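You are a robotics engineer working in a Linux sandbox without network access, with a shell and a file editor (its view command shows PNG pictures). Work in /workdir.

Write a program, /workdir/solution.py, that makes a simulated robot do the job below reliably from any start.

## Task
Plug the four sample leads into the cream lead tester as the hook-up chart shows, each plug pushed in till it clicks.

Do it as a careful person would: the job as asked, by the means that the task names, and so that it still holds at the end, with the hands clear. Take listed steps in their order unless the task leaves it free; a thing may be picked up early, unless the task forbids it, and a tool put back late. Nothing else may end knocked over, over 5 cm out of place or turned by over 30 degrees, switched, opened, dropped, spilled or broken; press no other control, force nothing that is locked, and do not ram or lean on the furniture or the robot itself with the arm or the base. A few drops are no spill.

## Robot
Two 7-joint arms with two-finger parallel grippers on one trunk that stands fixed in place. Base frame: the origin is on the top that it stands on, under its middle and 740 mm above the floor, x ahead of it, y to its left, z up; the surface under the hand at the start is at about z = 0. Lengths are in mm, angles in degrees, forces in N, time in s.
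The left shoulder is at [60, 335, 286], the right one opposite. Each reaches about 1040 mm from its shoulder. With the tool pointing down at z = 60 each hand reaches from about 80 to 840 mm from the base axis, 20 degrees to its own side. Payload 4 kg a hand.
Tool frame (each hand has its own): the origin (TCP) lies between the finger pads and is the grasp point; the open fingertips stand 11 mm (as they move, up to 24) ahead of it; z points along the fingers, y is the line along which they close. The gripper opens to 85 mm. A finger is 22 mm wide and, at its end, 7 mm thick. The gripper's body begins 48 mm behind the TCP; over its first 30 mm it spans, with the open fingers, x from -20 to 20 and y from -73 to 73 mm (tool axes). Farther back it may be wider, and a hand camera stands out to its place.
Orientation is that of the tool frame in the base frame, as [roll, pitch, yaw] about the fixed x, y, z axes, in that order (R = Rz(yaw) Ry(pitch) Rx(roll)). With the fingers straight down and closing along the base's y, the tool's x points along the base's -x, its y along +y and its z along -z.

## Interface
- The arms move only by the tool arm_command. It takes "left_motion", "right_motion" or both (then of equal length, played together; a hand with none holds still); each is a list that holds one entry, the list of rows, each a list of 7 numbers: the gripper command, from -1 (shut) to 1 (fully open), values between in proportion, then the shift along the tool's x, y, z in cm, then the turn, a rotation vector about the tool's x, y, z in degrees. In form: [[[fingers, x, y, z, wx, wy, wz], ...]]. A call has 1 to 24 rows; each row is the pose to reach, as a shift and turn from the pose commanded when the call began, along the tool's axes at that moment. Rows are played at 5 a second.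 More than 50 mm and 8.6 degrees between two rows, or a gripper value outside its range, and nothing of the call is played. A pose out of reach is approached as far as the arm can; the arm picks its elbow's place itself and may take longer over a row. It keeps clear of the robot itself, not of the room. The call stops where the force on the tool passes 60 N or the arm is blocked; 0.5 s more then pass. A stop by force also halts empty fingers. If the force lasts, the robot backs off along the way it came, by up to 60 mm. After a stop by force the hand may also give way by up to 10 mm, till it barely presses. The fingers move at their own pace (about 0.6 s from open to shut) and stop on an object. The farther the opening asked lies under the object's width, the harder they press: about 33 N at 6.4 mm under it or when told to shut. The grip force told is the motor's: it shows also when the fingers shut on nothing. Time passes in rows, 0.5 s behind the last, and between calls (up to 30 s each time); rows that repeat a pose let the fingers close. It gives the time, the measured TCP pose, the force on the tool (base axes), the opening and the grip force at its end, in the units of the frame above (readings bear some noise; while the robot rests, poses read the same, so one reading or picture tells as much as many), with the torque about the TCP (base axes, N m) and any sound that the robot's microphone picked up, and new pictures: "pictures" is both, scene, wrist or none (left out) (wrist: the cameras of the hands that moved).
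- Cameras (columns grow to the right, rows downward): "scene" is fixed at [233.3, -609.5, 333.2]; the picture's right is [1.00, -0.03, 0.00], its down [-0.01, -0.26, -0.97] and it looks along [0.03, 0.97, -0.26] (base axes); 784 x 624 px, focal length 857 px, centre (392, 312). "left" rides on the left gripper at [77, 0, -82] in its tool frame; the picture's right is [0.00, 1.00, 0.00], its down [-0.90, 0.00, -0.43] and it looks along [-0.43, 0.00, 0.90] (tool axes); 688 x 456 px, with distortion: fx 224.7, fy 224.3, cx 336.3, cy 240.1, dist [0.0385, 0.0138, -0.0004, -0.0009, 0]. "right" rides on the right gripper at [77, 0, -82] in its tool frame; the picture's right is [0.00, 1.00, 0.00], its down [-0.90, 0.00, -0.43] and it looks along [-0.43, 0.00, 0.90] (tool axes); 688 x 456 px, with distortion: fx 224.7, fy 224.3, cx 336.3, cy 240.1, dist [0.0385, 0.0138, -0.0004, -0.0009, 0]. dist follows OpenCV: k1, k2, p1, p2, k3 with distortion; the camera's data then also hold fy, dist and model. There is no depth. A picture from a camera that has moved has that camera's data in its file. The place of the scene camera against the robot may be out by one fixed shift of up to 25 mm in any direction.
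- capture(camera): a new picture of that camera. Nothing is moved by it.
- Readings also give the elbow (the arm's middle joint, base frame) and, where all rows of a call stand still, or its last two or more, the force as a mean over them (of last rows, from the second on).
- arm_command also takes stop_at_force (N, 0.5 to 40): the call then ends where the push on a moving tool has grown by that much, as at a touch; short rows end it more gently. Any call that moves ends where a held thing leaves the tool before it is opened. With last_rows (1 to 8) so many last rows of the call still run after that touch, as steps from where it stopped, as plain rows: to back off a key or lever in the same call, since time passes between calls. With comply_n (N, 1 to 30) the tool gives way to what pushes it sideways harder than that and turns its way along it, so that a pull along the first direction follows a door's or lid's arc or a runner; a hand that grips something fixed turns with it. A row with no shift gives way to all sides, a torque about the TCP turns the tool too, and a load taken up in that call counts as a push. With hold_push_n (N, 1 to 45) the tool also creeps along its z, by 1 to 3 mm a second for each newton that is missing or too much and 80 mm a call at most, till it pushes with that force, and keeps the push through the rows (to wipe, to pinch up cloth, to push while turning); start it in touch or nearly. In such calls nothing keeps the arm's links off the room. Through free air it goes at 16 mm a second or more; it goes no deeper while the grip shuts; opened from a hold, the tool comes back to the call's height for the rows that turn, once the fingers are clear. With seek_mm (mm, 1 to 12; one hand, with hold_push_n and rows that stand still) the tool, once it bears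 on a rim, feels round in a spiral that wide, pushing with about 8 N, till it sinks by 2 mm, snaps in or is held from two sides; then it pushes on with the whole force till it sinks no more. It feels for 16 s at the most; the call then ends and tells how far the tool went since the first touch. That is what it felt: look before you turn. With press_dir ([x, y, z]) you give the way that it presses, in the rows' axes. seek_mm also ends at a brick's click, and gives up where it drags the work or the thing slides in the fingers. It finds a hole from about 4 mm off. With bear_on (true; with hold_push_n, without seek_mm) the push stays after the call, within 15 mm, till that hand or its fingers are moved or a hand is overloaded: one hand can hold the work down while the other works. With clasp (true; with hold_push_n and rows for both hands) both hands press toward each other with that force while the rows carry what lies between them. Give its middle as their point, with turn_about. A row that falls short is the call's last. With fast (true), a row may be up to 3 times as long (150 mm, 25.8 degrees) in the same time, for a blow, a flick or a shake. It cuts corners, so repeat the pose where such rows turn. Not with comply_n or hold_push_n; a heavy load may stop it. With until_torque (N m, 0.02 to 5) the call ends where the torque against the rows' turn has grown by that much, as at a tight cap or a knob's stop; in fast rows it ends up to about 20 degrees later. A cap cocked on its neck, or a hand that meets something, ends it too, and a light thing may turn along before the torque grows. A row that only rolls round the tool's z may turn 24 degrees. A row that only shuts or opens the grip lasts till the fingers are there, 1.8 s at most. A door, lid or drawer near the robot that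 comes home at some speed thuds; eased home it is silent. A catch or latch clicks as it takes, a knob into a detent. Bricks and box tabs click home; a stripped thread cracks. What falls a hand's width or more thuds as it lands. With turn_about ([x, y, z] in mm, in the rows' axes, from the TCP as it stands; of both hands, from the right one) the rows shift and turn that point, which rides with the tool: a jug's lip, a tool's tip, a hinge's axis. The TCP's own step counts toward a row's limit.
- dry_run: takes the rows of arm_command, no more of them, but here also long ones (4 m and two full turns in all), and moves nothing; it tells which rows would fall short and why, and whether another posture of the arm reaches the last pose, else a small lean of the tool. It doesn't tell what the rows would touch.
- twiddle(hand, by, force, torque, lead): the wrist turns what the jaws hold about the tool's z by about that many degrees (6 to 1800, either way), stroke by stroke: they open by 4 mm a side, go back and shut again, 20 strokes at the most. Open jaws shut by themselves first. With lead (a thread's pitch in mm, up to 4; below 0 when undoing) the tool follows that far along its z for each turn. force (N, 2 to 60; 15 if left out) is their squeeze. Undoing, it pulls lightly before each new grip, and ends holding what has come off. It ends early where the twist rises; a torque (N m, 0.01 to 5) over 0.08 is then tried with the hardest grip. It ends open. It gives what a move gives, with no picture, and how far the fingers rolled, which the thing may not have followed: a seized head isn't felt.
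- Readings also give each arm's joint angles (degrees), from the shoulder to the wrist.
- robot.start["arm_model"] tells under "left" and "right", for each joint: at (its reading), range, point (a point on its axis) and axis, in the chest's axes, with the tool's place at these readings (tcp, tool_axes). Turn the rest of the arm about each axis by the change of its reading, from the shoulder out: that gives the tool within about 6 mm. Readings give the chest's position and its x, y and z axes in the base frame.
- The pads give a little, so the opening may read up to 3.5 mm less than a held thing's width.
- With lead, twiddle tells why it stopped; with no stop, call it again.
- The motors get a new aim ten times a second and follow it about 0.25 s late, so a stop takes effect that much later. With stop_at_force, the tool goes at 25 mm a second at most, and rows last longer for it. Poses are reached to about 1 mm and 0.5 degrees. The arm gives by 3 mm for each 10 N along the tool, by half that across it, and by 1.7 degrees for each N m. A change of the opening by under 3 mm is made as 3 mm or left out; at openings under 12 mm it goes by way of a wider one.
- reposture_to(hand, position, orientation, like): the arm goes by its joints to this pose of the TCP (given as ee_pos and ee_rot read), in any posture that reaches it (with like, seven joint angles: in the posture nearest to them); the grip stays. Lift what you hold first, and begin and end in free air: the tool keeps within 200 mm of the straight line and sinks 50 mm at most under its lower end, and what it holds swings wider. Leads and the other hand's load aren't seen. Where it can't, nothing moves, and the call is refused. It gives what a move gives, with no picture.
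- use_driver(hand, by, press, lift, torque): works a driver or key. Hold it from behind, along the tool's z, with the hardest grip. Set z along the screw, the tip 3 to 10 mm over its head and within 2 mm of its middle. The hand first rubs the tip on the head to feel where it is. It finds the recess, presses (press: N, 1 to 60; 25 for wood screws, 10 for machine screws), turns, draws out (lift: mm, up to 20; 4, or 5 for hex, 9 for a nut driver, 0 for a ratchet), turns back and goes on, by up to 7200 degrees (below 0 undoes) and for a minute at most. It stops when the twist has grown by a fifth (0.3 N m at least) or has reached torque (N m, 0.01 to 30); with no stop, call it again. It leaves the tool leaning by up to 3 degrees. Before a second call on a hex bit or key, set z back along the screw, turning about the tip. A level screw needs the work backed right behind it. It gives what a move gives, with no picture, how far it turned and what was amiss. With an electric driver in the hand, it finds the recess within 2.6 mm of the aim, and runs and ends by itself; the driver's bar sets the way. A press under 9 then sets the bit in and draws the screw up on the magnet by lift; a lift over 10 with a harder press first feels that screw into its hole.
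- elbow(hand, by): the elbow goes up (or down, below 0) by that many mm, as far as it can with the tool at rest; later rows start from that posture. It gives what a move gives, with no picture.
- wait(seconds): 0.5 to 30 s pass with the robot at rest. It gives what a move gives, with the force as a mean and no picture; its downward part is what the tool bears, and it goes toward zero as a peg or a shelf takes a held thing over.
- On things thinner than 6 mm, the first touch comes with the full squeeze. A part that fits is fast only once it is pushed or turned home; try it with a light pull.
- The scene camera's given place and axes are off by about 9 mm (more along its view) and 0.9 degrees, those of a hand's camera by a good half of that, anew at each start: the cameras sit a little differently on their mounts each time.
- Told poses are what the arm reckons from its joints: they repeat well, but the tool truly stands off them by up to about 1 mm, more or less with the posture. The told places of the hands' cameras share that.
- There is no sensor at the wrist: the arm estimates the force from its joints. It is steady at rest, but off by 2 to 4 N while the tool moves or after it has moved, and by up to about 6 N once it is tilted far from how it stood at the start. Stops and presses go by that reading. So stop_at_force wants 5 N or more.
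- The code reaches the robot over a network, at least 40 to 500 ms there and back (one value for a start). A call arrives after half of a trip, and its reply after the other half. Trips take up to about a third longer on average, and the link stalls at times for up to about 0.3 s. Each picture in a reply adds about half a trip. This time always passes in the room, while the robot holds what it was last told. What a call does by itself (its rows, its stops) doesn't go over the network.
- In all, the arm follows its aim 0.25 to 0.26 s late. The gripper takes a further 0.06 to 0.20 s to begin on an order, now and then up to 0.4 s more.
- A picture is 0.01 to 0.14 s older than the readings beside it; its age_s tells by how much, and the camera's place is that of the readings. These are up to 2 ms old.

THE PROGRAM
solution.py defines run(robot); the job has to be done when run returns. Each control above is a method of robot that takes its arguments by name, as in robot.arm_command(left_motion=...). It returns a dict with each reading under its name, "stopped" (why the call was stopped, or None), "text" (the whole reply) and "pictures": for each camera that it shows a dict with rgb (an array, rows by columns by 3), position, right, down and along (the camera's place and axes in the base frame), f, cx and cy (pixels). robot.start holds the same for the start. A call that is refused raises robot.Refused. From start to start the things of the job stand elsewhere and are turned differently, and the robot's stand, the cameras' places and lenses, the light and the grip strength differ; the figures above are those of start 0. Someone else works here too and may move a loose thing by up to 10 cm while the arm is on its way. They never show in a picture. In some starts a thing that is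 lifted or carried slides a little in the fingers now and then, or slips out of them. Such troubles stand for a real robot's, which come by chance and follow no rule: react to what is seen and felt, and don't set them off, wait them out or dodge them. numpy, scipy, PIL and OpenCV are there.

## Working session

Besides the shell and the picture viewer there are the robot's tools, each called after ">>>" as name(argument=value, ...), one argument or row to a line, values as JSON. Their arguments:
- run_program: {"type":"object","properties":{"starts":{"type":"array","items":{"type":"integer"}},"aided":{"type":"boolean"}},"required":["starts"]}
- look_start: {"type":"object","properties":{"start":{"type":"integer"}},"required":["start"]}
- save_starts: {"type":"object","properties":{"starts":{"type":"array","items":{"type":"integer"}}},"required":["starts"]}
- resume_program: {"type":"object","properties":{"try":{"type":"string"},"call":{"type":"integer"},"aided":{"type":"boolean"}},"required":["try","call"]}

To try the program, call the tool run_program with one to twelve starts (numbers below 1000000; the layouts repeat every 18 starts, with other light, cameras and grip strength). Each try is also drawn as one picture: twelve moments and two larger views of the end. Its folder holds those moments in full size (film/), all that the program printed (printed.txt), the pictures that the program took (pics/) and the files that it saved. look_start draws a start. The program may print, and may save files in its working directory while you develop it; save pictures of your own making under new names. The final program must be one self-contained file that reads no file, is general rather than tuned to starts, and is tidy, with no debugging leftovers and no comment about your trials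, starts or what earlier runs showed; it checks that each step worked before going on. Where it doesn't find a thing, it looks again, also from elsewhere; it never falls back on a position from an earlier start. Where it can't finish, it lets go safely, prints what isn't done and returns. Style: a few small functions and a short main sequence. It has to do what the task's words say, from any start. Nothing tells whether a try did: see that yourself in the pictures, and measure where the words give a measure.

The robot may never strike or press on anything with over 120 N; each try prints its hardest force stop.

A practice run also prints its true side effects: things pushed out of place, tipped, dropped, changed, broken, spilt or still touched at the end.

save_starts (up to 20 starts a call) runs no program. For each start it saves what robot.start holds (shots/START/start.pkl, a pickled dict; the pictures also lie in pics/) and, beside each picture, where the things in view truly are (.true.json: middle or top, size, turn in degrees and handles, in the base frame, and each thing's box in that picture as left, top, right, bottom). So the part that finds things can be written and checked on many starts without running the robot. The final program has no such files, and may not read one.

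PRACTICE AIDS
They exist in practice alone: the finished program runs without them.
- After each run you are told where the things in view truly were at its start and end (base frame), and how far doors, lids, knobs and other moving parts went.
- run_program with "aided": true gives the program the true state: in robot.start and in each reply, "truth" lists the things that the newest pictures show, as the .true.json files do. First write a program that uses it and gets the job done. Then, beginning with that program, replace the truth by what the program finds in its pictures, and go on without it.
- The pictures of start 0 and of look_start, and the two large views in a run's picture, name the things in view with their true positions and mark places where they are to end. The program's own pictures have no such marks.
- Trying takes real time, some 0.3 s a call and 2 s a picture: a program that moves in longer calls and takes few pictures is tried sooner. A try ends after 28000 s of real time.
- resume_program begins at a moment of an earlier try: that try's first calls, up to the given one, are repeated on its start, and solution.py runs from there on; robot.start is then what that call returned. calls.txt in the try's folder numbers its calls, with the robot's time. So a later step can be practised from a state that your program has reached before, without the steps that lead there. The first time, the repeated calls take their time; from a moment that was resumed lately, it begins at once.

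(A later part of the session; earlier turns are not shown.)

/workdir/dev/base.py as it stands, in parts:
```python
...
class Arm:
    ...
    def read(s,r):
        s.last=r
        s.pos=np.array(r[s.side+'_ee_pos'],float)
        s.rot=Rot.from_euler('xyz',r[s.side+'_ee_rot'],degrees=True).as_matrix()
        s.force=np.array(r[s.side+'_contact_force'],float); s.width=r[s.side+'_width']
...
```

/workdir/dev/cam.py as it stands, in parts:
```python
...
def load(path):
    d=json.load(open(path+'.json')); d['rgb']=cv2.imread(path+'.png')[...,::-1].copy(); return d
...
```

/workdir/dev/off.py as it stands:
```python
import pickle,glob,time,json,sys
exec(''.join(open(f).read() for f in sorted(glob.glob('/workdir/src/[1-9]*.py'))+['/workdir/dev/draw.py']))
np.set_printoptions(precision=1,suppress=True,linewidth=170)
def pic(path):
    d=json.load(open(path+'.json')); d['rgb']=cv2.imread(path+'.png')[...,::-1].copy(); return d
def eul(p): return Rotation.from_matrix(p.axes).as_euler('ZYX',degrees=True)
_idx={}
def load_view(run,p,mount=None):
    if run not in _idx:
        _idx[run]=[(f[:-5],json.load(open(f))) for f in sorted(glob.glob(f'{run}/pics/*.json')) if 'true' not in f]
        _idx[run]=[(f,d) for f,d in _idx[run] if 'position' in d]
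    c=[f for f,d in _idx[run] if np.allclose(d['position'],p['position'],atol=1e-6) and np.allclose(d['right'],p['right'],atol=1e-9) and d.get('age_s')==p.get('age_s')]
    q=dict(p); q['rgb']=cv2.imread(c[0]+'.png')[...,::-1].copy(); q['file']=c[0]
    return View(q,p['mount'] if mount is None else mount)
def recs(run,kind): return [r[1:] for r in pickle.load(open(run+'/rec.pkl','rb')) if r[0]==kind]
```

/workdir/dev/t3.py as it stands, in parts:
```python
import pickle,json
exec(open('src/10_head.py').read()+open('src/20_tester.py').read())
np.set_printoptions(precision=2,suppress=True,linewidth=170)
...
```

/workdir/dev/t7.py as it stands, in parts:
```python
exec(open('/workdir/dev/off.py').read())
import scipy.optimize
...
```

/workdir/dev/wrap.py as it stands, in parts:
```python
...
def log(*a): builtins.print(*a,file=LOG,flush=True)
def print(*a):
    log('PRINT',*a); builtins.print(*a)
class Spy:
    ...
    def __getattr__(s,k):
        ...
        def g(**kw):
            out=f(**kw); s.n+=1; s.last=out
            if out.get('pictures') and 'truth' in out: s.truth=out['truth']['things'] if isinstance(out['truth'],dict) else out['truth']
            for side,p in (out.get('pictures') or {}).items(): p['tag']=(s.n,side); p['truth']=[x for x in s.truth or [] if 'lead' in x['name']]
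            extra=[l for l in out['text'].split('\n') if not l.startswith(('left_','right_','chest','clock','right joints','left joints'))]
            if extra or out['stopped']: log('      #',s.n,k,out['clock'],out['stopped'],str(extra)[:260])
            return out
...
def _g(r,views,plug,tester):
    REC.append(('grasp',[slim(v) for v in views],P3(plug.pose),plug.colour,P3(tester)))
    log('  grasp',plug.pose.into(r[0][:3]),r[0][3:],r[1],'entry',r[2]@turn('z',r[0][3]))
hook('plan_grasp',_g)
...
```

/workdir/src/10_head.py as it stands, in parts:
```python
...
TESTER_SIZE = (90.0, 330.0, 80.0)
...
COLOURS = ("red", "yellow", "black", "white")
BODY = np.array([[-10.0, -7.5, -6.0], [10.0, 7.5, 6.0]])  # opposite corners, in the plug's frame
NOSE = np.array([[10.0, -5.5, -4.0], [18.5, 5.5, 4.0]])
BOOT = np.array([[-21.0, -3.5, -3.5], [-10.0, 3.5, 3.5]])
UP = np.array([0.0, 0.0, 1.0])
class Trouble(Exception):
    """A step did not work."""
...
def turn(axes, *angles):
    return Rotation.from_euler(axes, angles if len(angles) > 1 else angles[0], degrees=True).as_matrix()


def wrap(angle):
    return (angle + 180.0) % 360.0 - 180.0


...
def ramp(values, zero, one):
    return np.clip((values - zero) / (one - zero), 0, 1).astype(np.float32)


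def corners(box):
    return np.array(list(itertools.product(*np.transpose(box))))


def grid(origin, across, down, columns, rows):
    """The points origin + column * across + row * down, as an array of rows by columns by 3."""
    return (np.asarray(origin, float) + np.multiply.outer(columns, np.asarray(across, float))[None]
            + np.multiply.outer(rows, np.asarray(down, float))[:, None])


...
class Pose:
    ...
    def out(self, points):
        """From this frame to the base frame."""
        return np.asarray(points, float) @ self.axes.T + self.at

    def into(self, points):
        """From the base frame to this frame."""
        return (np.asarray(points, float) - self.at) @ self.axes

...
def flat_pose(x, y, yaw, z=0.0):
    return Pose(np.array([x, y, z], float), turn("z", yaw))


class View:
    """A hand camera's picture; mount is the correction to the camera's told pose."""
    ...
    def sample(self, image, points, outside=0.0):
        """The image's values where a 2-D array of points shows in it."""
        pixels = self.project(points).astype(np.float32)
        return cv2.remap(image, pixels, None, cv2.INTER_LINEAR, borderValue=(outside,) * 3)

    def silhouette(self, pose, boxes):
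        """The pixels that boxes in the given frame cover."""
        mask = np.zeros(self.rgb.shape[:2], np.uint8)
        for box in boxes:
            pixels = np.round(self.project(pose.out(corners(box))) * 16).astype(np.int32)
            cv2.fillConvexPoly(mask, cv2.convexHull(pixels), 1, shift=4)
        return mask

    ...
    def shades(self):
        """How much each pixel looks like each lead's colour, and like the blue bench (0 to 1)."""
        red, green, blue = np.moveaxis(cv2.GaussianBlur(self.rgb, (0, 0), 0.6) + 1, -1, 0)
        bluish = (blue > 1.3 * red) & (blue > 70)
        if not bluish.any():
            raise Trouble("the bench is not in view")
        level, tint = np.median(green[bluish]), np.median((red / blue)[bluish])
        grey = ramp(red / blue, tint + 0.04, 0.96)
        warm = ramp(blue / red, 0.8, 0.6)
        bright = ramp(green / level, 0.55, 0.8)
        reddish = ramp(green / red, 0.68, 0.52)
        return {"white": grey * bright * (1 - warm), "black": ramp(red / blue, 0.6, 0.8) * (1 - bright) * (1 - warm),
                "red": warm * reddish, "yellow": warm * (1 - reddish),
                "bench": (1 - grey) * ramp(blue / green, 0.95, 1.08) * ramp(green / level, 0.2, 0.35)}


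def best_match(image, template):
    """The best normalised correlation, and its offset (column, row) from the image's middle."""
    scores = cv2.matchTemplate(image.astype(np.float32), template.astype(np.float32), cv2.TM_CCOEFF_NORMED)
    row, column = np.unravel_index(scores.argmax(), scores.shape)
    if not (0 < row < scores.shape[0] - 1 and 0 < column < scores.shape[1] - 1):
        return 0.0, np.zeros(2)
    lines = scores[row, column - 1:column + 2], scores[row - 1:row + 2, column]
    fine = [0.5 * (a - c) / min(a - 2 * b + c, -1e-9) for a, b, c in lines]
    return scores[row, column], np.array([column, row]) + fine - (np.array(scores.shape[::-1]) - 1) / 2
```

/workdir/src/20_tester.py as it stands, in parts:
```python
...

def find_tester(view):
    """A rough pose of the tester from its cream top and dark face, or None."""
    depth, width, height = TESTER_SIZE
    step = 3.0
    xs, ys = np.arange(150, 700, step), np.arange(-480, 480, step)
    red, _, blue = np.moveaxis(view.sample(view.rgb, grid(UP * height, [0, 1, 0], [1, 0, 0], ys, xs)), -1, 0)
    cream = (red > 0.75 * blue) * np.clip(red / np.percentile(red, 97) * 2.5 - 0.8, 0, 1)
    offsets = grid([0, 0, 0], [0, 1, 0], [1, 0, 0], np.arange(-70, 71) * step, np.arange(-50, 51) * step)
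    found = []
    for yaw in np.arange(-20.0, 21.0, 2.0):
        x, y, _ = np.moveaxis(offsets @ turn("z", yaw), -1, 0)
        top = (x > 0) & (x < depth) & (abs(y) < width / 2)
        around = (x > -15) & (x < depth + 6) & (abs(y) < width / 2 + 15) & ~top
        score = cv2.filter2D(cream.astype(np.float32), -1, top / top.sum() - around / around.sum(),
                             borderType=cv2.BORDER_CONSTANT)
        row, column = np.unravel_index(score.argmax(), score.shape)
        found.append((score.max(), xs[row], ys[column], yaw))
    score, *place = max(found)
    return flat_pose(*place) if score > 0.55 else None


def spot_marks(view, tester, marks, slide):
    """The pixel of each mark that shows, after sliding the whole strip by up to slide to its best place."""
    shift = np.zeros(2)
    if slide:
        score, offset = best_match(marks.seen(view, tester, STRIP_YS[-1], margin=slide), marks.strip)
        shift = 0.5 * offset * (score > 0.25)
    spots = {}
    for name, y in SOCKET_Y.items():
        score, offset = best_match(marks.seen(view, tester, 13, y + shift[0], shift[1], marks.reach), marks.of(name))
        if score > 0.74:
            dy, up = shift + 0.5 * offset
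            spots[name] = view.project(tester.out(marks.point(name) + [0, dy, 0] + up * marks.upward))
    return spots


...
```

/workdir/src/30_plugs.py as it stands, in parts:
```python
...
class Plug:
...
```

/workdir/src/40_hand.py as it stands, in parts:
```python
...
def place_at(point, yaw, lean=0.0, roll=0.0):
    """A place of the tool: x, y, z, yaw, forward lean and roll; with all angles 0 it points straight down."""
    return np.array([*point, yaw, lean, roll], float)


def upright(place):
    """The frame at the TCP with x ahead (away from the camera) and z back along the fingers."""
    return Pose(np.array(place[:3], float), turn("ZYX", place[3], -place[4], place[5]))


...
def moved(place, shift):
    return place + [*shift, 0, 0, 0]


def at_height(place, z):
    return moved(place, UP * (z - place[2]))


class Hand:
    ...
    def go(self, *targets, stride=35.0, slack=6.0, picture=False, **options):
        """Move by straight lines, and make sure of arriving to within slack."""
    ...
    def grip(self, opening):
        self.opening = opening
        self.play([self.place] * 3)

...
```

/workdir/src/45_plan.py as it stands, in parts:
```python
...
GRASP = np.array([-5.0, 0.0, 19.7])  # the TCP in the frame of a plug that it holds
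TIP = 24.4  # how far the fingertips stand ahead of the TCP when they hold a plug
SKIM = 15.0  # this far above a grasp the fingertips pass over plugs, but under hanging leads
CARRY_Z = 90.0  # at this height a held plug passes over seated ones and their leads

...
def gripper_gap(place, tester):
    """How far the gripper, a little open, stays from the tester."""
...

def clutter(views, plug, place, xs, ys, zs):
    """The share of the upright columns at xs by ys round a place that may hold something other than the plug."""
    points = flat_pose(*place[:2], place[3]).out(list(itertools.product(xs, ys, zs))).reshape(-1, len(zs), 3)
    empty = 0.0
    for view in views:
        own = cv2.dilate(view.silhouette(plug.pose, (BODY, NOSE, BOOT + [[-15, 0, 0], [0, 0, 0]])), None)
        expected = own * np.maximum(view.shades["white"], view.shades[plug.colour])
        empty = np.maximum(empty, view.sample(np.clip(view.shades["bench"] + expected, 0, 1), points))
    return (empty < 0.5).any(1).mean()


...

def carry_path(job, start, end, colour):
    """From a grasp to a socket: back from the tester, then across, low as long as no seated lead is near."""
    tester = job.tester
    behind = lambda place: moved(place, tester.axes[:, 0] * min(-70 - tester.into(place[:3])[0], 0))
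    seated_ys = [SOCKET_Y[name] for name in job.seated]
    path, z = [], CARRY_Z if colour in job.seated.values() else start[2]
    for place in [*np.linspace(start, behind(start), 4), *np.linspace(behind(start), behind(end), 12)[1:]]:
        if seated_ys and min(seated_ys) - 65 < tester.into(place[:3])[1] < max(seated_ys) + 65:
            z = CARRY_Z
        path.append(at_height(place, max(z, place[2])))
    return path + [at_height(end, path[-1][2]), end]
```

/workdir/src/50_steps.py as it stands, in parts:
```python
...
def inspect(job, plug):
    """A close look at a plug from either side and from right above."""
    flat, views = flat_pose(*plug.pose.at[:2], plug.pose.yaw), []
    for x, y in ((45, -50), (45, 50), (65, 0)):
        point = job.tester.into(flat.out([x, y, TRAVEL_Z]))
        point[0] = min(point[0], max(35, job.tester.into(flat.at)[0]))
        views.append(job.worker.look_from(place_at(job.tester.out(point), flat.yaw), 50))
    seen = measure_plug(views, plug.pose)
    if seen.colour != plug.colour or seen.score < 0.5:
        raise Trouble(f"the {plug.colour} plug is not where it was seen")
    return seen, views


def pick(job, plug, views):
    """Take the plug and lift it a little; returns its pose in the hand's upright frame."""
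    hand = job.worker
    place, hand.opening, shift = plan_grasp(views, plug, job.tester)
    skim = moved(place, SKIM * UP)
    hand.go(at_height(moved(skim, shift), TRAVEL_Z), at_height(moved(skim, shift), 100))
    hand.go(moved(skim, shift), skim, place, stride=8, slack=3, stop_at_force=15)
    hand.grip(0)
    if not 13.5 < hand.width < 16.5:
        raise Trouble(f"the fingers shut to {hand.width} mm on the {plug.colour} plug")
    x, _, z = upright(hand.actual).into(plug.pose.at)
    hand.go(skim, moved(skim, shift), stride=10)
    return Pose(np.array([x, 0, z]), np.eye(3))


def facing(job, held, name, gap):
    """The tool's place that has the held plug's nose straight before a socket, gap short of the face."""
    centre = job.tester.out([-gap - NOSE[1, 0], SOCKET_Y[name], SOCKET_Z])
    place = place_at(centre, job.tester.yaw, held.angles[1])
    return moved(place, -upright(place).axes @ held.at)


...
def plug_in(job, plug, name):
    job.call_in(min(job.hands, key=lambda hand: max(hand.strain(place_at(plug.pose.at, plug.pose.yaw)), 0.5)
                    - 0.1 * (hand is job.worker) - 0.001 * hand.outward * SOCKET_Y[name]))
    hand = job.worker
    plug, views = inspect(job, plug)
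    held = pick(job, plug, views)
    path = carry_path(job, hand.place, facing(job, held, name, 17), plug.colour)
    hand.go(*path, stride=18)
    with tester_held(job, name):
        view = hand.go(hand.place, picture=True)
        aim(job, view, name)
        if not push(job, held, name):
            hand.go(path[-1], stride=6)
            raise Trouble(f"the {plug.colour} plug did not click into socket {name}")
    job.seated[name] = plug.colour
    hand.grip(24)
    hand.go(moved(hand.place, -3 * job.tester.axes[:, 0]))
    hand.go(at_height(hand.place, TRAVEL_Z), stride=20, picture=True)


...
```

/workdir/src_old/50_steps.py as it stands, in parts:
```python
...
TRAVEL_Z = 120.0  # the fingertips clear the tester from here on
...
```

View /workdir/v/a.png

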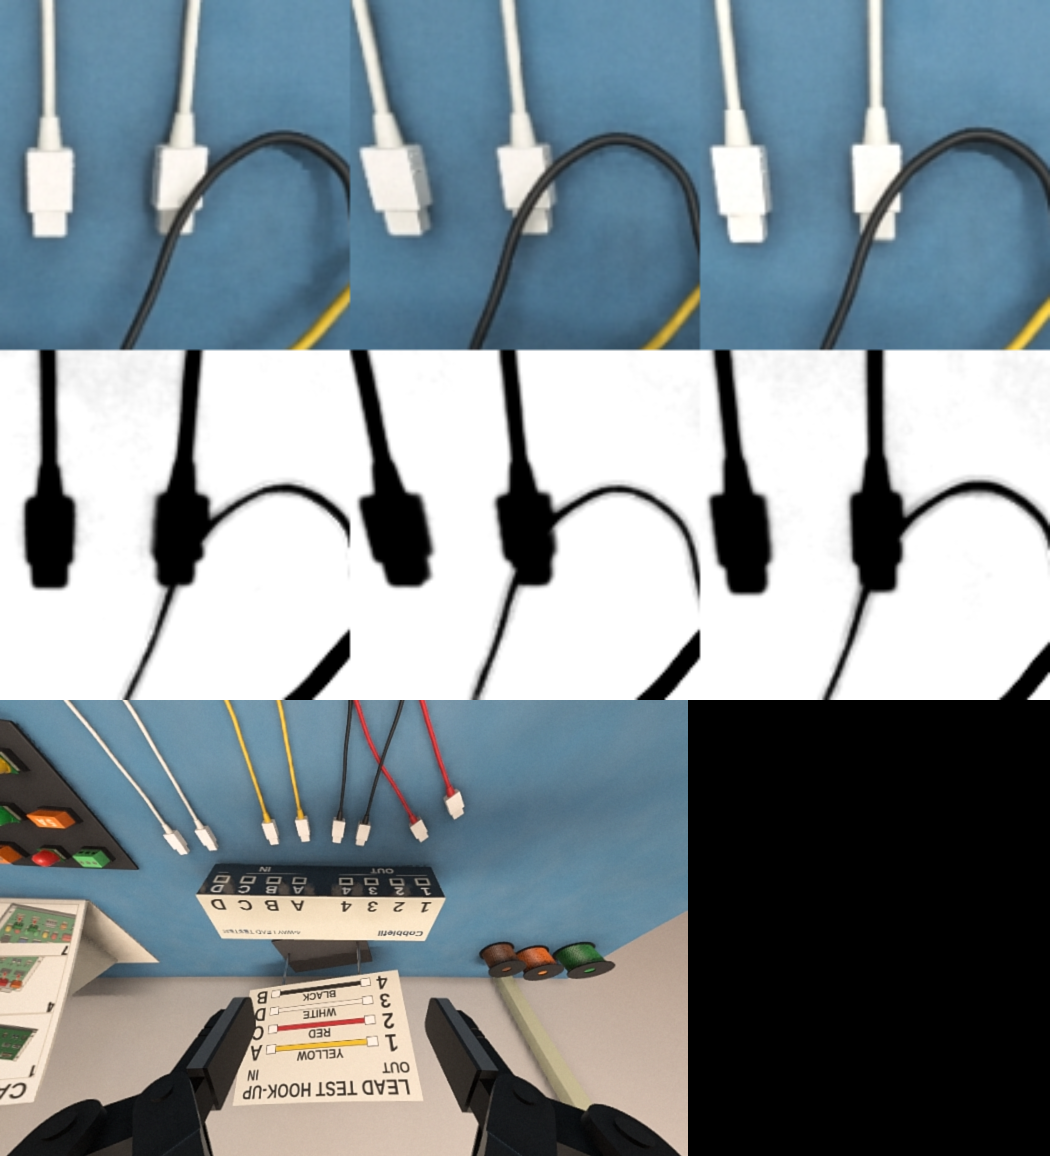

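```bash
cd /workdir && python3 - <<'E'
s=open('src/10_head.py').read()
a=s.index('        grey = ramp(red / blue, tint')
b=s.index('def best_match')
s=s[:a]+'''        grey = ramp(red / blue, tint + 0.04, 0.96)
        warm = ramp(blue / red, 0.8, 0.6)
        bright = ramp(green / level, 0.55, 0.8)
        reddish = ramp(green / red, 0.68, 0.52)
        bench = (1 - grey) * ramp(blue / green, 0.95, 1.08) * ramp(green / level, 0.2, 0.35)
        nearby = cv2.medianBlur(np.uint8(200 * np.clip(red / blue, tint - 0.08, tint + 0.08)), 41) / 200
        return {"white": grey * bright * (1 - warm), "black": ramp(red / blue, 0.6, 0.8) * (1 - bright) * (1 - warm),
                "red": warm * reddish, "yellow": warm * (1 - reddish),
                "bench": bench, "bare": bench * ramp(red / blue - nearby, 0.16, 0.06)}


'''+s[b:]
s=s.replace('"""How much each pixel looks like each lead\'s colour, and like the blue bench (0 to 1)."""','"""How much each pixel looks like each lead\'s colour, like the blue bench, and like it alone (0 to 1)."""')
open('src/10_head.py','w').write(s)

s=open('src/20_tester.py').read()
a=s.index('def find_tester'); b=s.index('def spot_marks')
s=s[:a]+'''def find_tester(view):
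    """A rough pose of the tester from its cream top, with its dark face in front and bench at the ends, or None."""
    depth, width, height = TESTER_SIZE
    step = 3.0
    xs, ys = np.arange(150, 650, step), np.arange(-480, 480, step)
    plane = grid(UP * height, [0, 1, 0], [1, 0, 0], ys, xs)
    red, _, blue = np.moveaxis(view.sample(view.rgb, plane), -1, 0)
    cream = (red > 0.75 * blue) * ramp(red / np.percentile(red, 97), 0.3, 0.7)
    bench = view.sample(view.shades["bench"], plane)
    offsets = grid([0, 0, 0], [0, 1, 0], [1, 0, 0], np.arange(-70, 71) * step, np.arange(-50, 51) * step)
    mean = lambda image, part: cv2.filter2D(image, -1, part / part.sum(), borderType=cv2.BORDER_CONSTANT)
    found = []
    for yaw in np.arange(-24.0, 25.0, 2.0):
        x, y, _ = np.moveaxis(offsets @ turn("z", yaw), -1, 0)
        across, along = (x > 0) & (x < depth), abs(y) < width / 2
        score = (mean(cream, across & along) - mean(cream, (x > -12) & (x <= 0) & along)
                 + mean(bench, across & ~along & (abs(y) < width / 2 + 15)))
        row, column = np.unravel_index(score.argmax(), score.shape)
        found.append((score.max(), xs[row], ys[column], yaw))
    score, *place = max(found)
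    return flat_pose(*place) if score > 1.2 else None


'''+s[b:]
open('src/20_tester.py','w').write(s)

s=open('src/45_plan.py').read()
a=s.index('def clutter'); b=s.index('def carry_path')
s=s[:a]+'''class Clutter:
    """Where, round a plug, the pictures leave room for something else: on the bench, or hanging above it."""

    def __init__(self, views, plug):
        self.steps, heights = np.arange(-80, 81, 2.0), np.array([3.0, 8.0, *np.arange(15, 52, 3)])
        self.frame = flat_pose(*plug.pose.at[:2], plug.pose.yaw)
        layer = grid(self.frame.at, self.frame.axes[:, 1], self.frame.axes[:, 0], self.steps, self.steps)
        taken = np.ones((len(heights), *layer.shape[:2]), bool)
        for view in views:
            own = cv2.dilate(view.silhouette(plug.pose, (BODY, NOSE, BOOT)), None, iterations=2)
            other = cv2.dilate(sum(view.shades[colour] for colour in COLOURS[:3] if colour != plug.colour), None)
            empty = np.where(own, 1 - other, view.shades["bare"])
            taken &= [view.sample(empty, layer + z * UP) < 0.5 for z in heights]
        self.low, self.high = taken[:2].any(0), taken[2:].any(0)

    def area(self, layer, place, xs, ys):
        """The square millimetres taken within the given spans of x and of |y| round a place of the tool."""
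        x, y, _ = self.frame.into(upright(place).out([0, 0, -TIP]))
        rows = (self.steps - x >= xs[0]) & (self.steps - x <= xs[1])
        columns = (abs(self.steps - y) >= ys[0]) & (abs(self.steps - y) <= ys[1])
        return 4.0 * layer[np.ix_(rows, columns)].sum()


def grasp_places(plug, tester):
    """Places where the fingers could shut on a plug, with their opening and a cost for being off the best."""
    yaw, pitch, roll = plug.pose.angles
    roll = wrap(2 * roll) / 2
    roll = np.clip(roll if abs(roll) < 62 else roll - 90 * np.sign(roll), -22, 22)
    for tilt, back, (aside, opening) in itertools.product((0, -12, 12, -24, 24), (0, -3, 3),
                                                          ((0, 27), (-2, 27), (2, 27), (0, 22))):
        place = place_at(plug.pose.at, yaw, -pitch, np.clip(roll + tilt, -25, 25))
        frame = upright(place)
        tips = frame.out(GRASP + corners([[back - 11, -opening / 2 - 7, -TIP], [back + 11, opening / 2 + 7, 0]]))
        place[:3] = frame.out(GRASP + [back, aside, max(1.3 - tips[:, 2].min(), 0) / frame.axes[2, 2]])
        if gripper_gap(place, tester) > 3:
            yield 3 * (abs(tilt) + abs(back) + abs(aside)) + 2 * (27 - opening), opening, place


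def plan_grasp(views, plug, tester):
    """The opening and the way to a plug: down where nothing hangs, then in from there, pushing leads aside."""
    clutter = Clutter(views, plug)
    skim = plug.pose.out(corners(BODY))[:, 2].max() + 2 + TIP
    ways = []
    for cost, opening, place in sorted(grasp_places(plug, tester), key=lambda grasp: grasp[0])[:16]:
        fingers = opening / 2 - 2, opening / 2 + 9
        cost += 0.3 * clutter.area(clutter.low, place, (-12, 12), fingers)
        for x, y in itertools.product((0, -12, -24, -36, -48, 14, 28, 42), (0, -12, 12, -24, 24, -36, 36, -48, 48)):
            down = moved(place, clutter.frame.axes @ [x, 0, 0])
            entry = at_height(moved(down, clutter.frame.axes @ [0, y, 0]), max(skim, place[2]))
            ways.append((cost + 0.5 * abs(x) + 0.7 * abs(y) + 2 * clutter.area(clutter.low, down, (-13, 13), fingers)
                         + 2 * clutter.area(clutter.high, entry, (-15, 27), (0, fingers[1] + 2)),
                         opening, [entry, at_height(down, entry[2]), down, place]))
    for _, opening, way in sorted(ways, key=lambda way: way[0]):
        if min(gripper_gap(place, tester) for place in way) > 3:
            return opening, way
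    raise Trouble(f"the {plug.colour} plug lies too near the tester")


'''+s[b:]
s=s.replace("SKIM = 15.0  # this far above a grasp the fingertips pass over plugs, but under hanging leads\n","")
open('src/45_plan.py','w').write(s)

s=open('src/50_steps.py').read()
a=s.index('    place, hand.opening, shift = plan_grasp'); b=s.index('def facing')
s=s[:a]+'''    hand.opening, way = plan_grasp(views, plug, job.tester)
    hand.go(at_height(way[0], TRAVEL_Z), at_height(way[0], 100))
    hand.go(*way, stride=8, slack=3, stop_at_force=10)
    hand.grip(0)
    if not 13.5 < hand.width < 16.5:
        raise Trouble(f"the fingers shut to {hand.width} mm on the {plug.colour} plug")
    x, _, z = upright(hand.actual).into(plug.pose.at)
    hand.go(*[moved(place, 2 * UP) for place in way[::-1]], stride=8, stop_at_force=8)
    return Pose(np.array([x, 0, z]), np.eye(3))


'''+s[b:]
s=s.replace("((45, -50), (45, 50), (65, 0))","((60, -50), (60, 50), (-5, 0))").replace("hand.go(*path, stride=18)","hand.go(*path, stride=8, stop_at_force=8)")
open('src/50_steps.py','w').write(s)
s=open('dev/wrap.py').read()
s=s.replace("log('  grasp',plug.pose.into(r[0][:3]),r[0][3:],r[1],'entry',r[2]@turn('z',r[0][3]))","w=r[1]; log('  grasp',plug.pose.into(w[-1][:3]),w[-1][3:],r[0],'entry',(w[0]-w[-1])[:3]@turn('z',w[0][3]))")
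s=s.replace("p['tag']=(s.n,side);","s.pics.append(0); p['tag']=f'p{len(s.pics)}';")
open('dev/wrap.py','w').write(s)
E
cat > dev/t8.py <<'E'
exec(open('/workdir/dev/off.py').read())
ims=[]
for run in sys.argv[1:]:
  run,_,sel=run.partition(':')
  for i,(vs,pp,col,te) in enumerate(recs(run,'grasp')):
    if sel and str(i) not in sel.split(','): continue
    V=[load_view(run,p) for p in vs]; plug=Plug(Pose(*pp),col,1); te=Pose(*te)
    t0=time.time(); C=Clutter(V,plug)
    try: op,way=plan_grasp(V,plug,te)
    except Trouble as e: print(e); way=[]
    st=np.arange(80,-80.1,-.5); im=V[-1].sample(V[-1].rgb,grid(C.frame.at+10*UP,C.frame.axes[:,1],C.frame.axes[:,0],st,st))[...,::-1].astype(np.uint8).copy()
    m=np.zeros_like(im); m[...,1]=cv2.resize(C.low[::-1,::-1].astype(np.uint8)*200,im.shape[:2],interpolation=0); m[...,2]=cv2.resize(C.high[::-1,::-1].astype(np.uint8)*255,im.shape[:2],interpolation=0)
    for p,c in zip(way[::3],((255,255,0),(255,0,255))):
        x,y,_=C.frame.into(upright(p).out([0,0,-TIP]))
        for s in(-1,1):
            for t in(im,m): cv2.rectangle(t,(int(160-2*(y+s*op/2)),int(160-2*(x-11))),(int(160-2*(y+s*(op/2+7))),int(160-2*(x+11))),c,1)
    cv2.putText(im,f'{run[-8:]} {i}',(3,14),0,0.5,(0,0,255),1)
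    ims.append(np.vstack([im,m])); print(i,col,round(time.time()-t0,1),end='; ')
n=5
while len(ims)%n: ims.append(ims[0]*0)
cv2.imwrite('v/a.png',np.vstack([np.hstack(ims[r:r+n]) for r in range(0,len(ims),n)]))
E
python3 dev/t8.py runs/009_start0; python3 - <<'E'
exec(open('/workdir/dev/off.py').read())
ps=[pic('runs/009_start1/pics/008_left'),pic('runs/009_start0/pics/008_left'),pic('runs/009_start0/pics/022_right')]
for st in (0,2,13): ps+=[r['pictures'][s] for s,t,r in pickle.load(open(f'runs/004_start{st}/log.pkl','rb')) if t=='first']
for p in ps:
    r=find_tester(View(p)); print(r and (r.out([45,0,0]),r.yaw))
E
```

```text
0 black 0.2; 1 black 0.2; 2 yellow 0.2; 3 yellow 0.2; 4 white 0.2; 5 white 0.2; 6 white 0.2; 7 red 0.2; 8 red 0.2; (array([444. , -16.6,   0. ]), np.float64(-2.0))
(array([411. ,  46.6,   0. ]), np.float64(2.0))
(array([408. ,  49.6,   0. ]), np.float64(2.0))
(array([408. ,  49.6,   0. ]), np.float64(2.0))
(array([411. ,  46.6,   0. ]), np.float64(2.0))
(array([359.9, -93.1,   0. ]), np.float64(-4.0))
(array([ 353.9, -105.1,    0. ]), np.float64(-4.0))
(array([327. ,  37.4,   0. ]), np.float64(-2.0))
(array([327. ,  37.6,   0. ]), np.float64(2.0))
```

View /workdir/v/a.png

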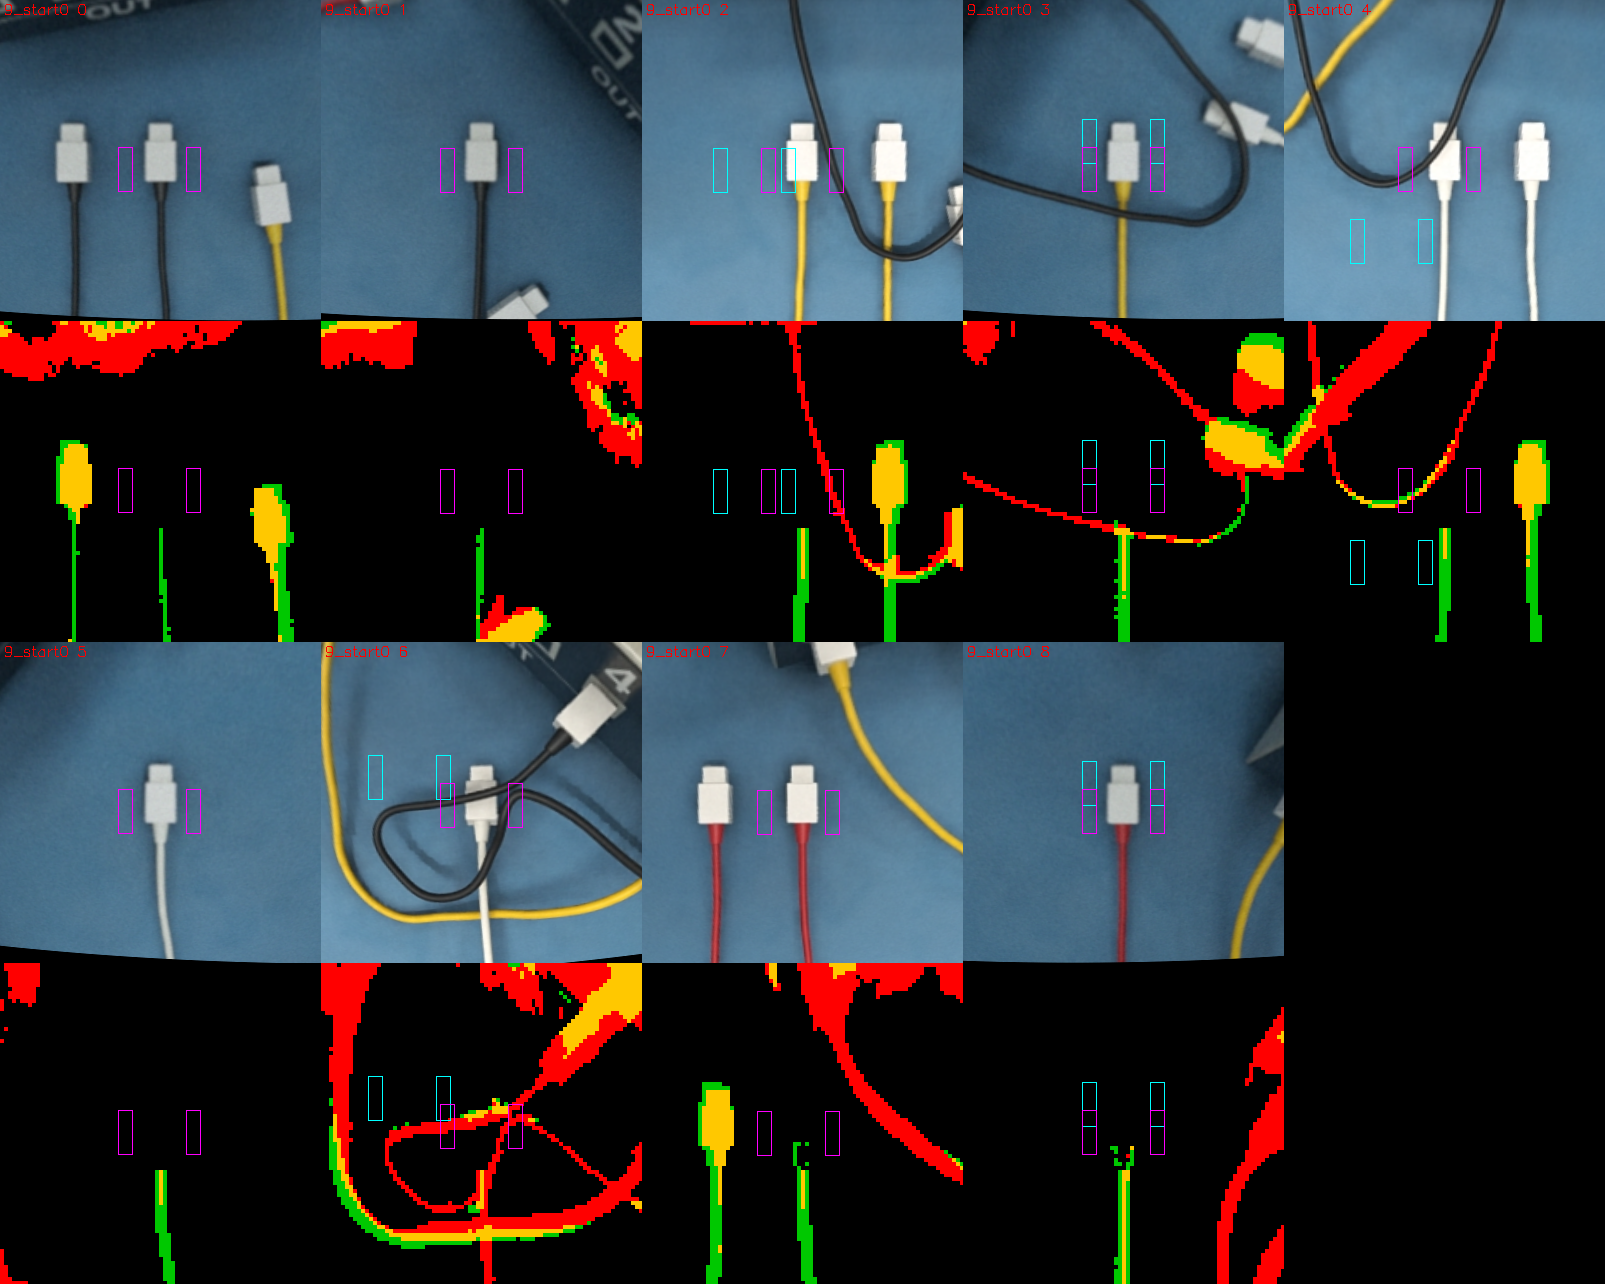

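```bash
cd /workdir && python3 - <<'E'
s=open('src/45_plan.py').read()
a=s.index('            own = cv2.dilate(view.silhouette(plug.pose, (BODY, NOSE, BOOT))'); b=s.index('            taken &=')
s=s[:a]+'''            body, tail = (cv2.dilate(view.silhouette(plug.pose, boxes), None, iterations=2)
                          for boxes in ((BODY, NOSE), (BOOT - [[45, 0, 2], [0, 0, 0]],)))
            other = sum(view.shades[colour] for colour in COLOURS[:3] if colour != plug.colour)
            own = tail * cv2.dilate(view.shades[plug.colour], None, iterations=2)
            empty = np.where(body, 1 - other, view.shades["bare"] + own)
'''+s[b:]
s=s.replace("clutter.area(clutter.low, down, (-13, 13), fingers)","clutter.area(clutter.low, down, (-13, 13), (0, fingers[1]))")
open('src/45_plan.py','w').write(s)
E
python3 dev/t8.py runs/009_start0 >/dev/null; cat src/*.py dev/wrap.py > solution.py
```

```text
(no output)
```

>>> run_program(
  starts=[1,2,3,4],
  aided=true,
)

```text
start 1: the program crashed; ended at 56 s after 22 calls; force stops 0; side effects: none; picture: runs/010_start1/film.png
truly, at the start (base frame, mm): red sample lead middle [256.0, 61.0, 4.0]; red lead plug middle [314.0, 138.0, 6.0], turned -52.0 degrees; red lead plug middle [343.0, 104.0, 6.0], turned -49.0 degrees; black sample lead middle [251.0, 30.0, 5.0]; black lead plug middle [345.0, 32.0, 7.0], turned -100.0 degrees; black lead plug middle [341.0, -1.0, 6.0], turned -98.0 degrees; yellow sample lead middle [248.0, -80.0, 3.0]; yellow lead plug middle [340.0, -48.0, 6.0], turned -84.0 degrees; yellow lead plug middle [344.0, -92.0, 6.0], turned -84.0 degrees; white sample lead middle [265.0, -217.0, 3.0]; white lead plug middle [354.0, -181.0, 6.0], turned -81.0 degrees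; white lead plug middle [361.0, -224.0, 6.0], turned -81.0 degrees; green terminal block middle [383.0, -335.0, 20.0], turned -90.0 degrees; cream lead tester middle [443.0, -24.0, 40.0], turned -91.0 degrees; red lamp board middle [383.0, -385.0, 24.0], turned -90.0 degrees; orange fuse carrier middle [335.0, -335.0, 20.0], turned -90.0 degrees
truly, at the end (base frame, mm): red sample lead middle [256.0, 61.0, 4.0]; red lead plug middle [314.0, 138.0, 6.0], turned -52.0 degrees; red lead plug middle [343.0, 104.0, 6.0], turned -49.0 degrees; black sample lead middle [251.0, 30.0, 5.0]; black lead plug middle [345.0, 32.0, 7.0], turned -100.0 degrees; black lead plug middle [341.0, -1.0, 6.0], turned -98.0 degrees; yellow sample lead middle [248.0, -80.0, 3.0]; yellow lead plug middle [340.0, -48.0, 6.0], turned -84.0 degrees; yellow lead plug middle [344.0, -92.0, 6.0], turned -84.0 degrees; white sample lead middle [265.0, -217.0, 3.0]; white lead plug middle [354.0, -181.0, 6.0], turned -81.0 degrees; white lead plug middle [361.0, -224.0, 6.0], turned -81.0 degrees; cream lead tester middle [443.0, -24.0, 40.0], turned -91.0 degrees; hook-up chart middle [618.0, -32.0, 140.0], turned -75.0 degrees; green terminal block middle [383.0, -335.0, 20.0], turned -90.0 degrees; orange fuse carrier middle [335.0, -335.0, 20.0], turned -90.0 degrees
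Traceback (most recent call last):
  File "solution.py", line 1011, in run
    try: _run(SPY)
         ~~~~^^^^^
  File "solution.py", line 918, in run
    prepare(job)
    ~~~~~~~^^^^^
  File "solution.py", line 780, in prepare
    calibrate(job)
    ~~~~~~~~~^^^^^
  File "solution.py", line 964, in g
    t0=time.process_time(); r=f(*a,**k)
                              ~^^^^^^^^
  File "solution.py", line 761, in calibrate
    job.tester, hand.mount = fit_tester(views, job.tester, socket_frames(), calibrate=True)
                             ~~~~~~~~~~^^^^^^^^^^^^^^^^^^^^^^^^^^^^^^^^^^^^^^^^^^^^^^^^^^^^
  File "solution.py", line 245, in fit_tester
    raise Trouble("too few sockets are in view")
<run_path>.Trouble: too few sockets are in view

start 2: the program crashed; ended at 47 s after 12 calls; force stops 0; side effects: none; picture: runs/010_start2/film.png
truly, at the start (base frame, mm): red sample lead middle [146.0, 86.0, 3.0]; red lead plug middle [240.0, 64.0, 6.0], turned -116.0 degrees; red lead plug middle [220.0, 24.0, 6.0], turned -116.0 degrees; black sample lead middle [153.0, -74.0, 3.0]; black lead plug middle [247.0, -52.0, 6.0], turned -90.0 degrees; black lead plug middle [247.0, -96.0, 6.0], turned -90.0 degrees; yellow sample lead middle [130.0, -138.0, 3.0]; yellow lead plug middle [227.0, -142.0, 6.0], turned -105.0 degrees; yellow lead plug middle [215.0, -185.0, 6.0], turned -106.0 degrees; white sample lead middle [257.0, -332.0, 3.0]; white lead plug middle [349.0, -305.0, 6.0], turned -87.0 degrees; white lead plug middle [352.0, -349.0, 6.0], turned -87.0 degrees; hook-up chart middle [521.0, -161.0, 140.0], turned -91.0 degrees; red lamp board middle [283.0, -485.0, 24.0], turned -90.0 degrees; orange terminal block middle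 [283.0, -535.0, 20.0], turned -90.0 degrees; green terminal block middle [283.0, -435.0, 20.0], turned -90.0 degrees
truly, at the end (base frame, mm): red sample lead middle [146.0, 86.0, 3.0]; red lead plug middle [240.0, 64.0, 6.0], turned -116.0 degrees; red lead plug middle [220.0, 24.0, 6.0], turned -116.0 degrees; black sample lead middle [153.0, -74.0, 3.0]; black lead plug middle [247.0, -52.0, 6.0], turned -90.0 degrees; black lead plug middle [247.0, -96.0, 6.0], turned -90.0 degrees; yellow sample lead middle [130.0, -138.0, 3.0]; yellow lead plug middle [227.0, -142.0, 6.0], turned -105.0 degrees; yellow lead plug middle [215.0, -185.0, 6.0], turned -106.0 degrees; white sample lead middle [257.0, -332.0, 3.0]; white lead plug middle [349.0, -305.0, 6.0], turned -87.0 degrees; white lead plug middle [352.0, -349.0, 6.0], turned -87.0 degrees; cream lead tester middle [363.0, -103.0, 40.0], turned -93.0 degrees; hook-up chart middle [521.0, -161.0, 140.0], turned -91.0 degrees; green terminal block middle [283.0, -435.0, 20.0], turned -90.0 degrees; orange fuse carrier middle [235.0, -435.0, 20.0], turned -90.0 degrees
Traceback (most recent call last):
  File "solution.py", line 1011, in run
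    try: _run(SPY)
         ~~~~^^^^^
  File "solution.py", line 918, in run
    prepare(job)
    ~~~~~~~^^^^^
  File "solution.py", line 780, in prepare
    calibrate(job)
    ~~~~~~~~~^^^^^
  File "solution.py", line 964, in g
    t0=time.process_time(); r=f(*a,**k)
                              ~^^^^^^^^
  File "solution.py", line 761, in calibrate
    job.tester, hand.mount = fit_tester(views, job.tester, socket_frames(), calibrate=True)
                             ~~~~~~~~~~^^^^^^^^^^^^^^^^^^^^^^^^^^^^^^^^^^^^^^^^^^^^^^^^^^^^
  File "solution.py", line 245, in fit_tester
    raise Trouble("too few sockets are in view")
<run_path>.Trouble: too few sockets are in view

start 3: the program ran to its end; ended at 618 s after 244 calls; force stops 0; side effects: none; picture: runs/010_start3/film.png
truly, at the start (base frame, mm): red sample lead middle [290.0, 186.0, 3.0]; red lead plug middle [380.0, 223.0, 6.0], turned -81.0 degrees; red lead plug middle [387.0, 179.0, 6.0], turned -81.0 degrees; black sample lead middle [241.0, 82.0, 3.0]; black lead plug middle [335.0, 106.0, 6.0], turned -85.0 degrees; black lead plug middle [333.0, 75.0, 6.0], turned -80.0 degrees; yellow sample lead middle [274.0, 3.0, 3.0]; yellow lead plug middle [366.0, 21.0, 6.0], turned -94.0 degrees; yellow lead plug middle [370.0, -23.0, 6.0], turned -93.0 degrees; white sample lead middle [255.0, -87.0, 3.0]; white lead plug middle [351.0, -85.0, 6.0], turned -102.0 degrees; white lead plug middle [342.0, -128.0, 6.0], turned -102.0 degrees; cream lead tester middle [471.0, 16.0, 40.0], turned -90.0 degrees; green terminal block middle [383.0, -285.0, 20.0], turned -90.0 degrees; orange fuse carrier middle [335.0, -285.0, 20.0], turned -90.0 degrees; hook-up chart middle [648.0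, 73.0, 140.0], turned -93.0 degrees
truly, at the end (base frame, mm): red sample lead middle [290.0, 186.0, 3.0]; red lead plug middle [380.0, 223.0, 6.0], turned -81.0 degrees; red lead plug middle [387.0, 179.0, 6.0], turned -81.0 degrees; black sample lead middle [333.0, 31.0, 16.0]; black lead plug middle [408.0, 134.0, 6.0], turned -51.0 degrees; black lead plug middle [415.0, -53.0, 45.0], turned -90.0 degrees; yellow sample lead middle [334.0, 55.0, 30.0]; yellow lead plug middle [415.0, 156.0, 44.0], turned -87.0 degrees; yellow lead plug middle [415.0, -17.0, 45.0], turned -91.0 degrees; white sample lead middle [341.0, -26.0, 31.0]; white lead plug middle [414.0, 84.0, 45.0], turned -89.0 degrees; white lead plug middle [415.0, -125.0, 45.0], turned -90.0 degrees; leaflet middle [569.0, -590.0, 133.0], turned -90.0 degrees; green controller board middle [310.0, -590.0, 16.0], turned -90.0 degrees; blue relay board middle [335.0, -385.0, 22.0], turned -90.0 degrees; blue relay board middle [287.0, -385.0, 22.0], turned -90.0 degrees
the right hand did not get to its place (stopped in row 13 (right hand): the force on the tool changed by as much as was asked; the commanded pose now lies on the row's line, as far along as the tool got)
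the right hand did not get to its place (stopped in row 12 (right hand): the force on the tool changed by as much as was asked; the commanded pose now lies on the row's line, as far along as the tool got)
the left hand did not get to its place (stopped in row 14 (left hand): the force on the tool changed by as much as was asked; the commanded pose now lies on the row's line, as far along as the tool got)
the black plug lies too near the tester
the left hand did not get to its place (stopped in row 14 (left hand): the force on the tool changed by as much as was asked; the commanded pose now lies on the row's line, as far along as the tool got)
the black plug lies too near the tester
seated {'1': 'yellow', 'A': 'yellow', '3': 'white', 'D': 'white', 'B': 'black'}

start 4: the program ran to its end; ended at 511 s after 182 calls; force stops 1, the hardest at 60 N; side effects: none; picture: runs/010_start4/film.png
truly, at the start (base frame, mm): red sample lead middle [167.0, 160.0, 3.0]; red lead plug middle [263.0, 175.0, 6.0], turned -94.0 degrees; red lead plug middle [259.0, 131.0, 6.0], turned -94.0 degrees; black sample lead middle [169.0, 53.0, 3.0]; black lead plug middle [263.0, 73.0, 6.0], turned -91.0 degrees; black lead plug middle [262.0, 29.0, 6.0], turned -91.0 degrees; yellow sample lead middle [200.0, -61.0, 3.0]; yellow lead plug middle [296.0, -51.0, 6.0], turned -97.0 degrees; yellow lead plug middle [291.0, -95.0, 6.0], turned -97.0 degrees; white sample lead middle [183.0, -219.0, 3.0]; white lead plug middle [248.0, -148.0, 6.0], turned -56.0 degrees; white lead plug middle [273.0, -184.0, 6.0], turned -56.0 degrees; hook-up chart middle [538.0, 33.0, 140.0], turned -93.0 degrees; cream lead tester middle [393.0, -20.0, 40.0], turned -91.0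 degrees; brown wire reel middle [570.0, 354.0, 25.0], turned -90.0 degrees; green terminal block middle [333.0, -335.0, 20.0], turned -90.0 degrees
truly, at the end (base frame, mm): red sample lead middle [259.0, 10.0, 26.0]; red lead plug middle [301.0, -94.0, 17.0], turned -134.0 degrees; red lead plug middle [340.0, 86.0, 45.0], turned -90.0 degrees; black sample lead middle [218.0, -40.0, 4.0]; black lead plug middle [268.0, 62.0, 6.0], turned -40.0 degrees; black lead plug middle [328.0, -76.0, 6.0], turned -95.0 degrees; yellow sample lead middle [234.0, -65.0, 3.0]; yellow lead plug middle [328.0, -46.0, 6.0], turned -94.0 degrees; yellow lead plug middle [327.0, -99.0, 6.0], turned -100.0 degrees; white sample lead middle [183.0, -219.0, 3.0]; white lead plug middle [248.0, -148.0, 6.0], turned -56.0 degrees; white lead plug middle [273.0, -184.0, 6.0], turned -56.0 degrees; leaflet middle [519.0, -640.0, 133.0], turned -90.0 degrees; orange terminal block middle [333.0, -435.0, 20.0], turned -90.0 degrees; blue relay board middle [285.0, -435.0, 22.0], turned -90.0 degrees; blue relay board middle [237.0, -435.0, 22.0], turned -90.0 degrees
the black plug did not click into socket B
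the right hand did not get to its place (stopped in row 3 (right hand): the force on the tool changed by as much as was asked; the commanded pose now lies on the row's line, as far along as the tool got)
the yellow plug lies too near the tester
the helping hand does not bear on the tester
the left hand did not get to its place (stopped in row 17 (left hand): the force on the tool changed by as much as was asked; the commanded pose now lies on the row's line, as far along as the tool got)
socket C does not show in front of the plug
seated {'2': 'red'}
```

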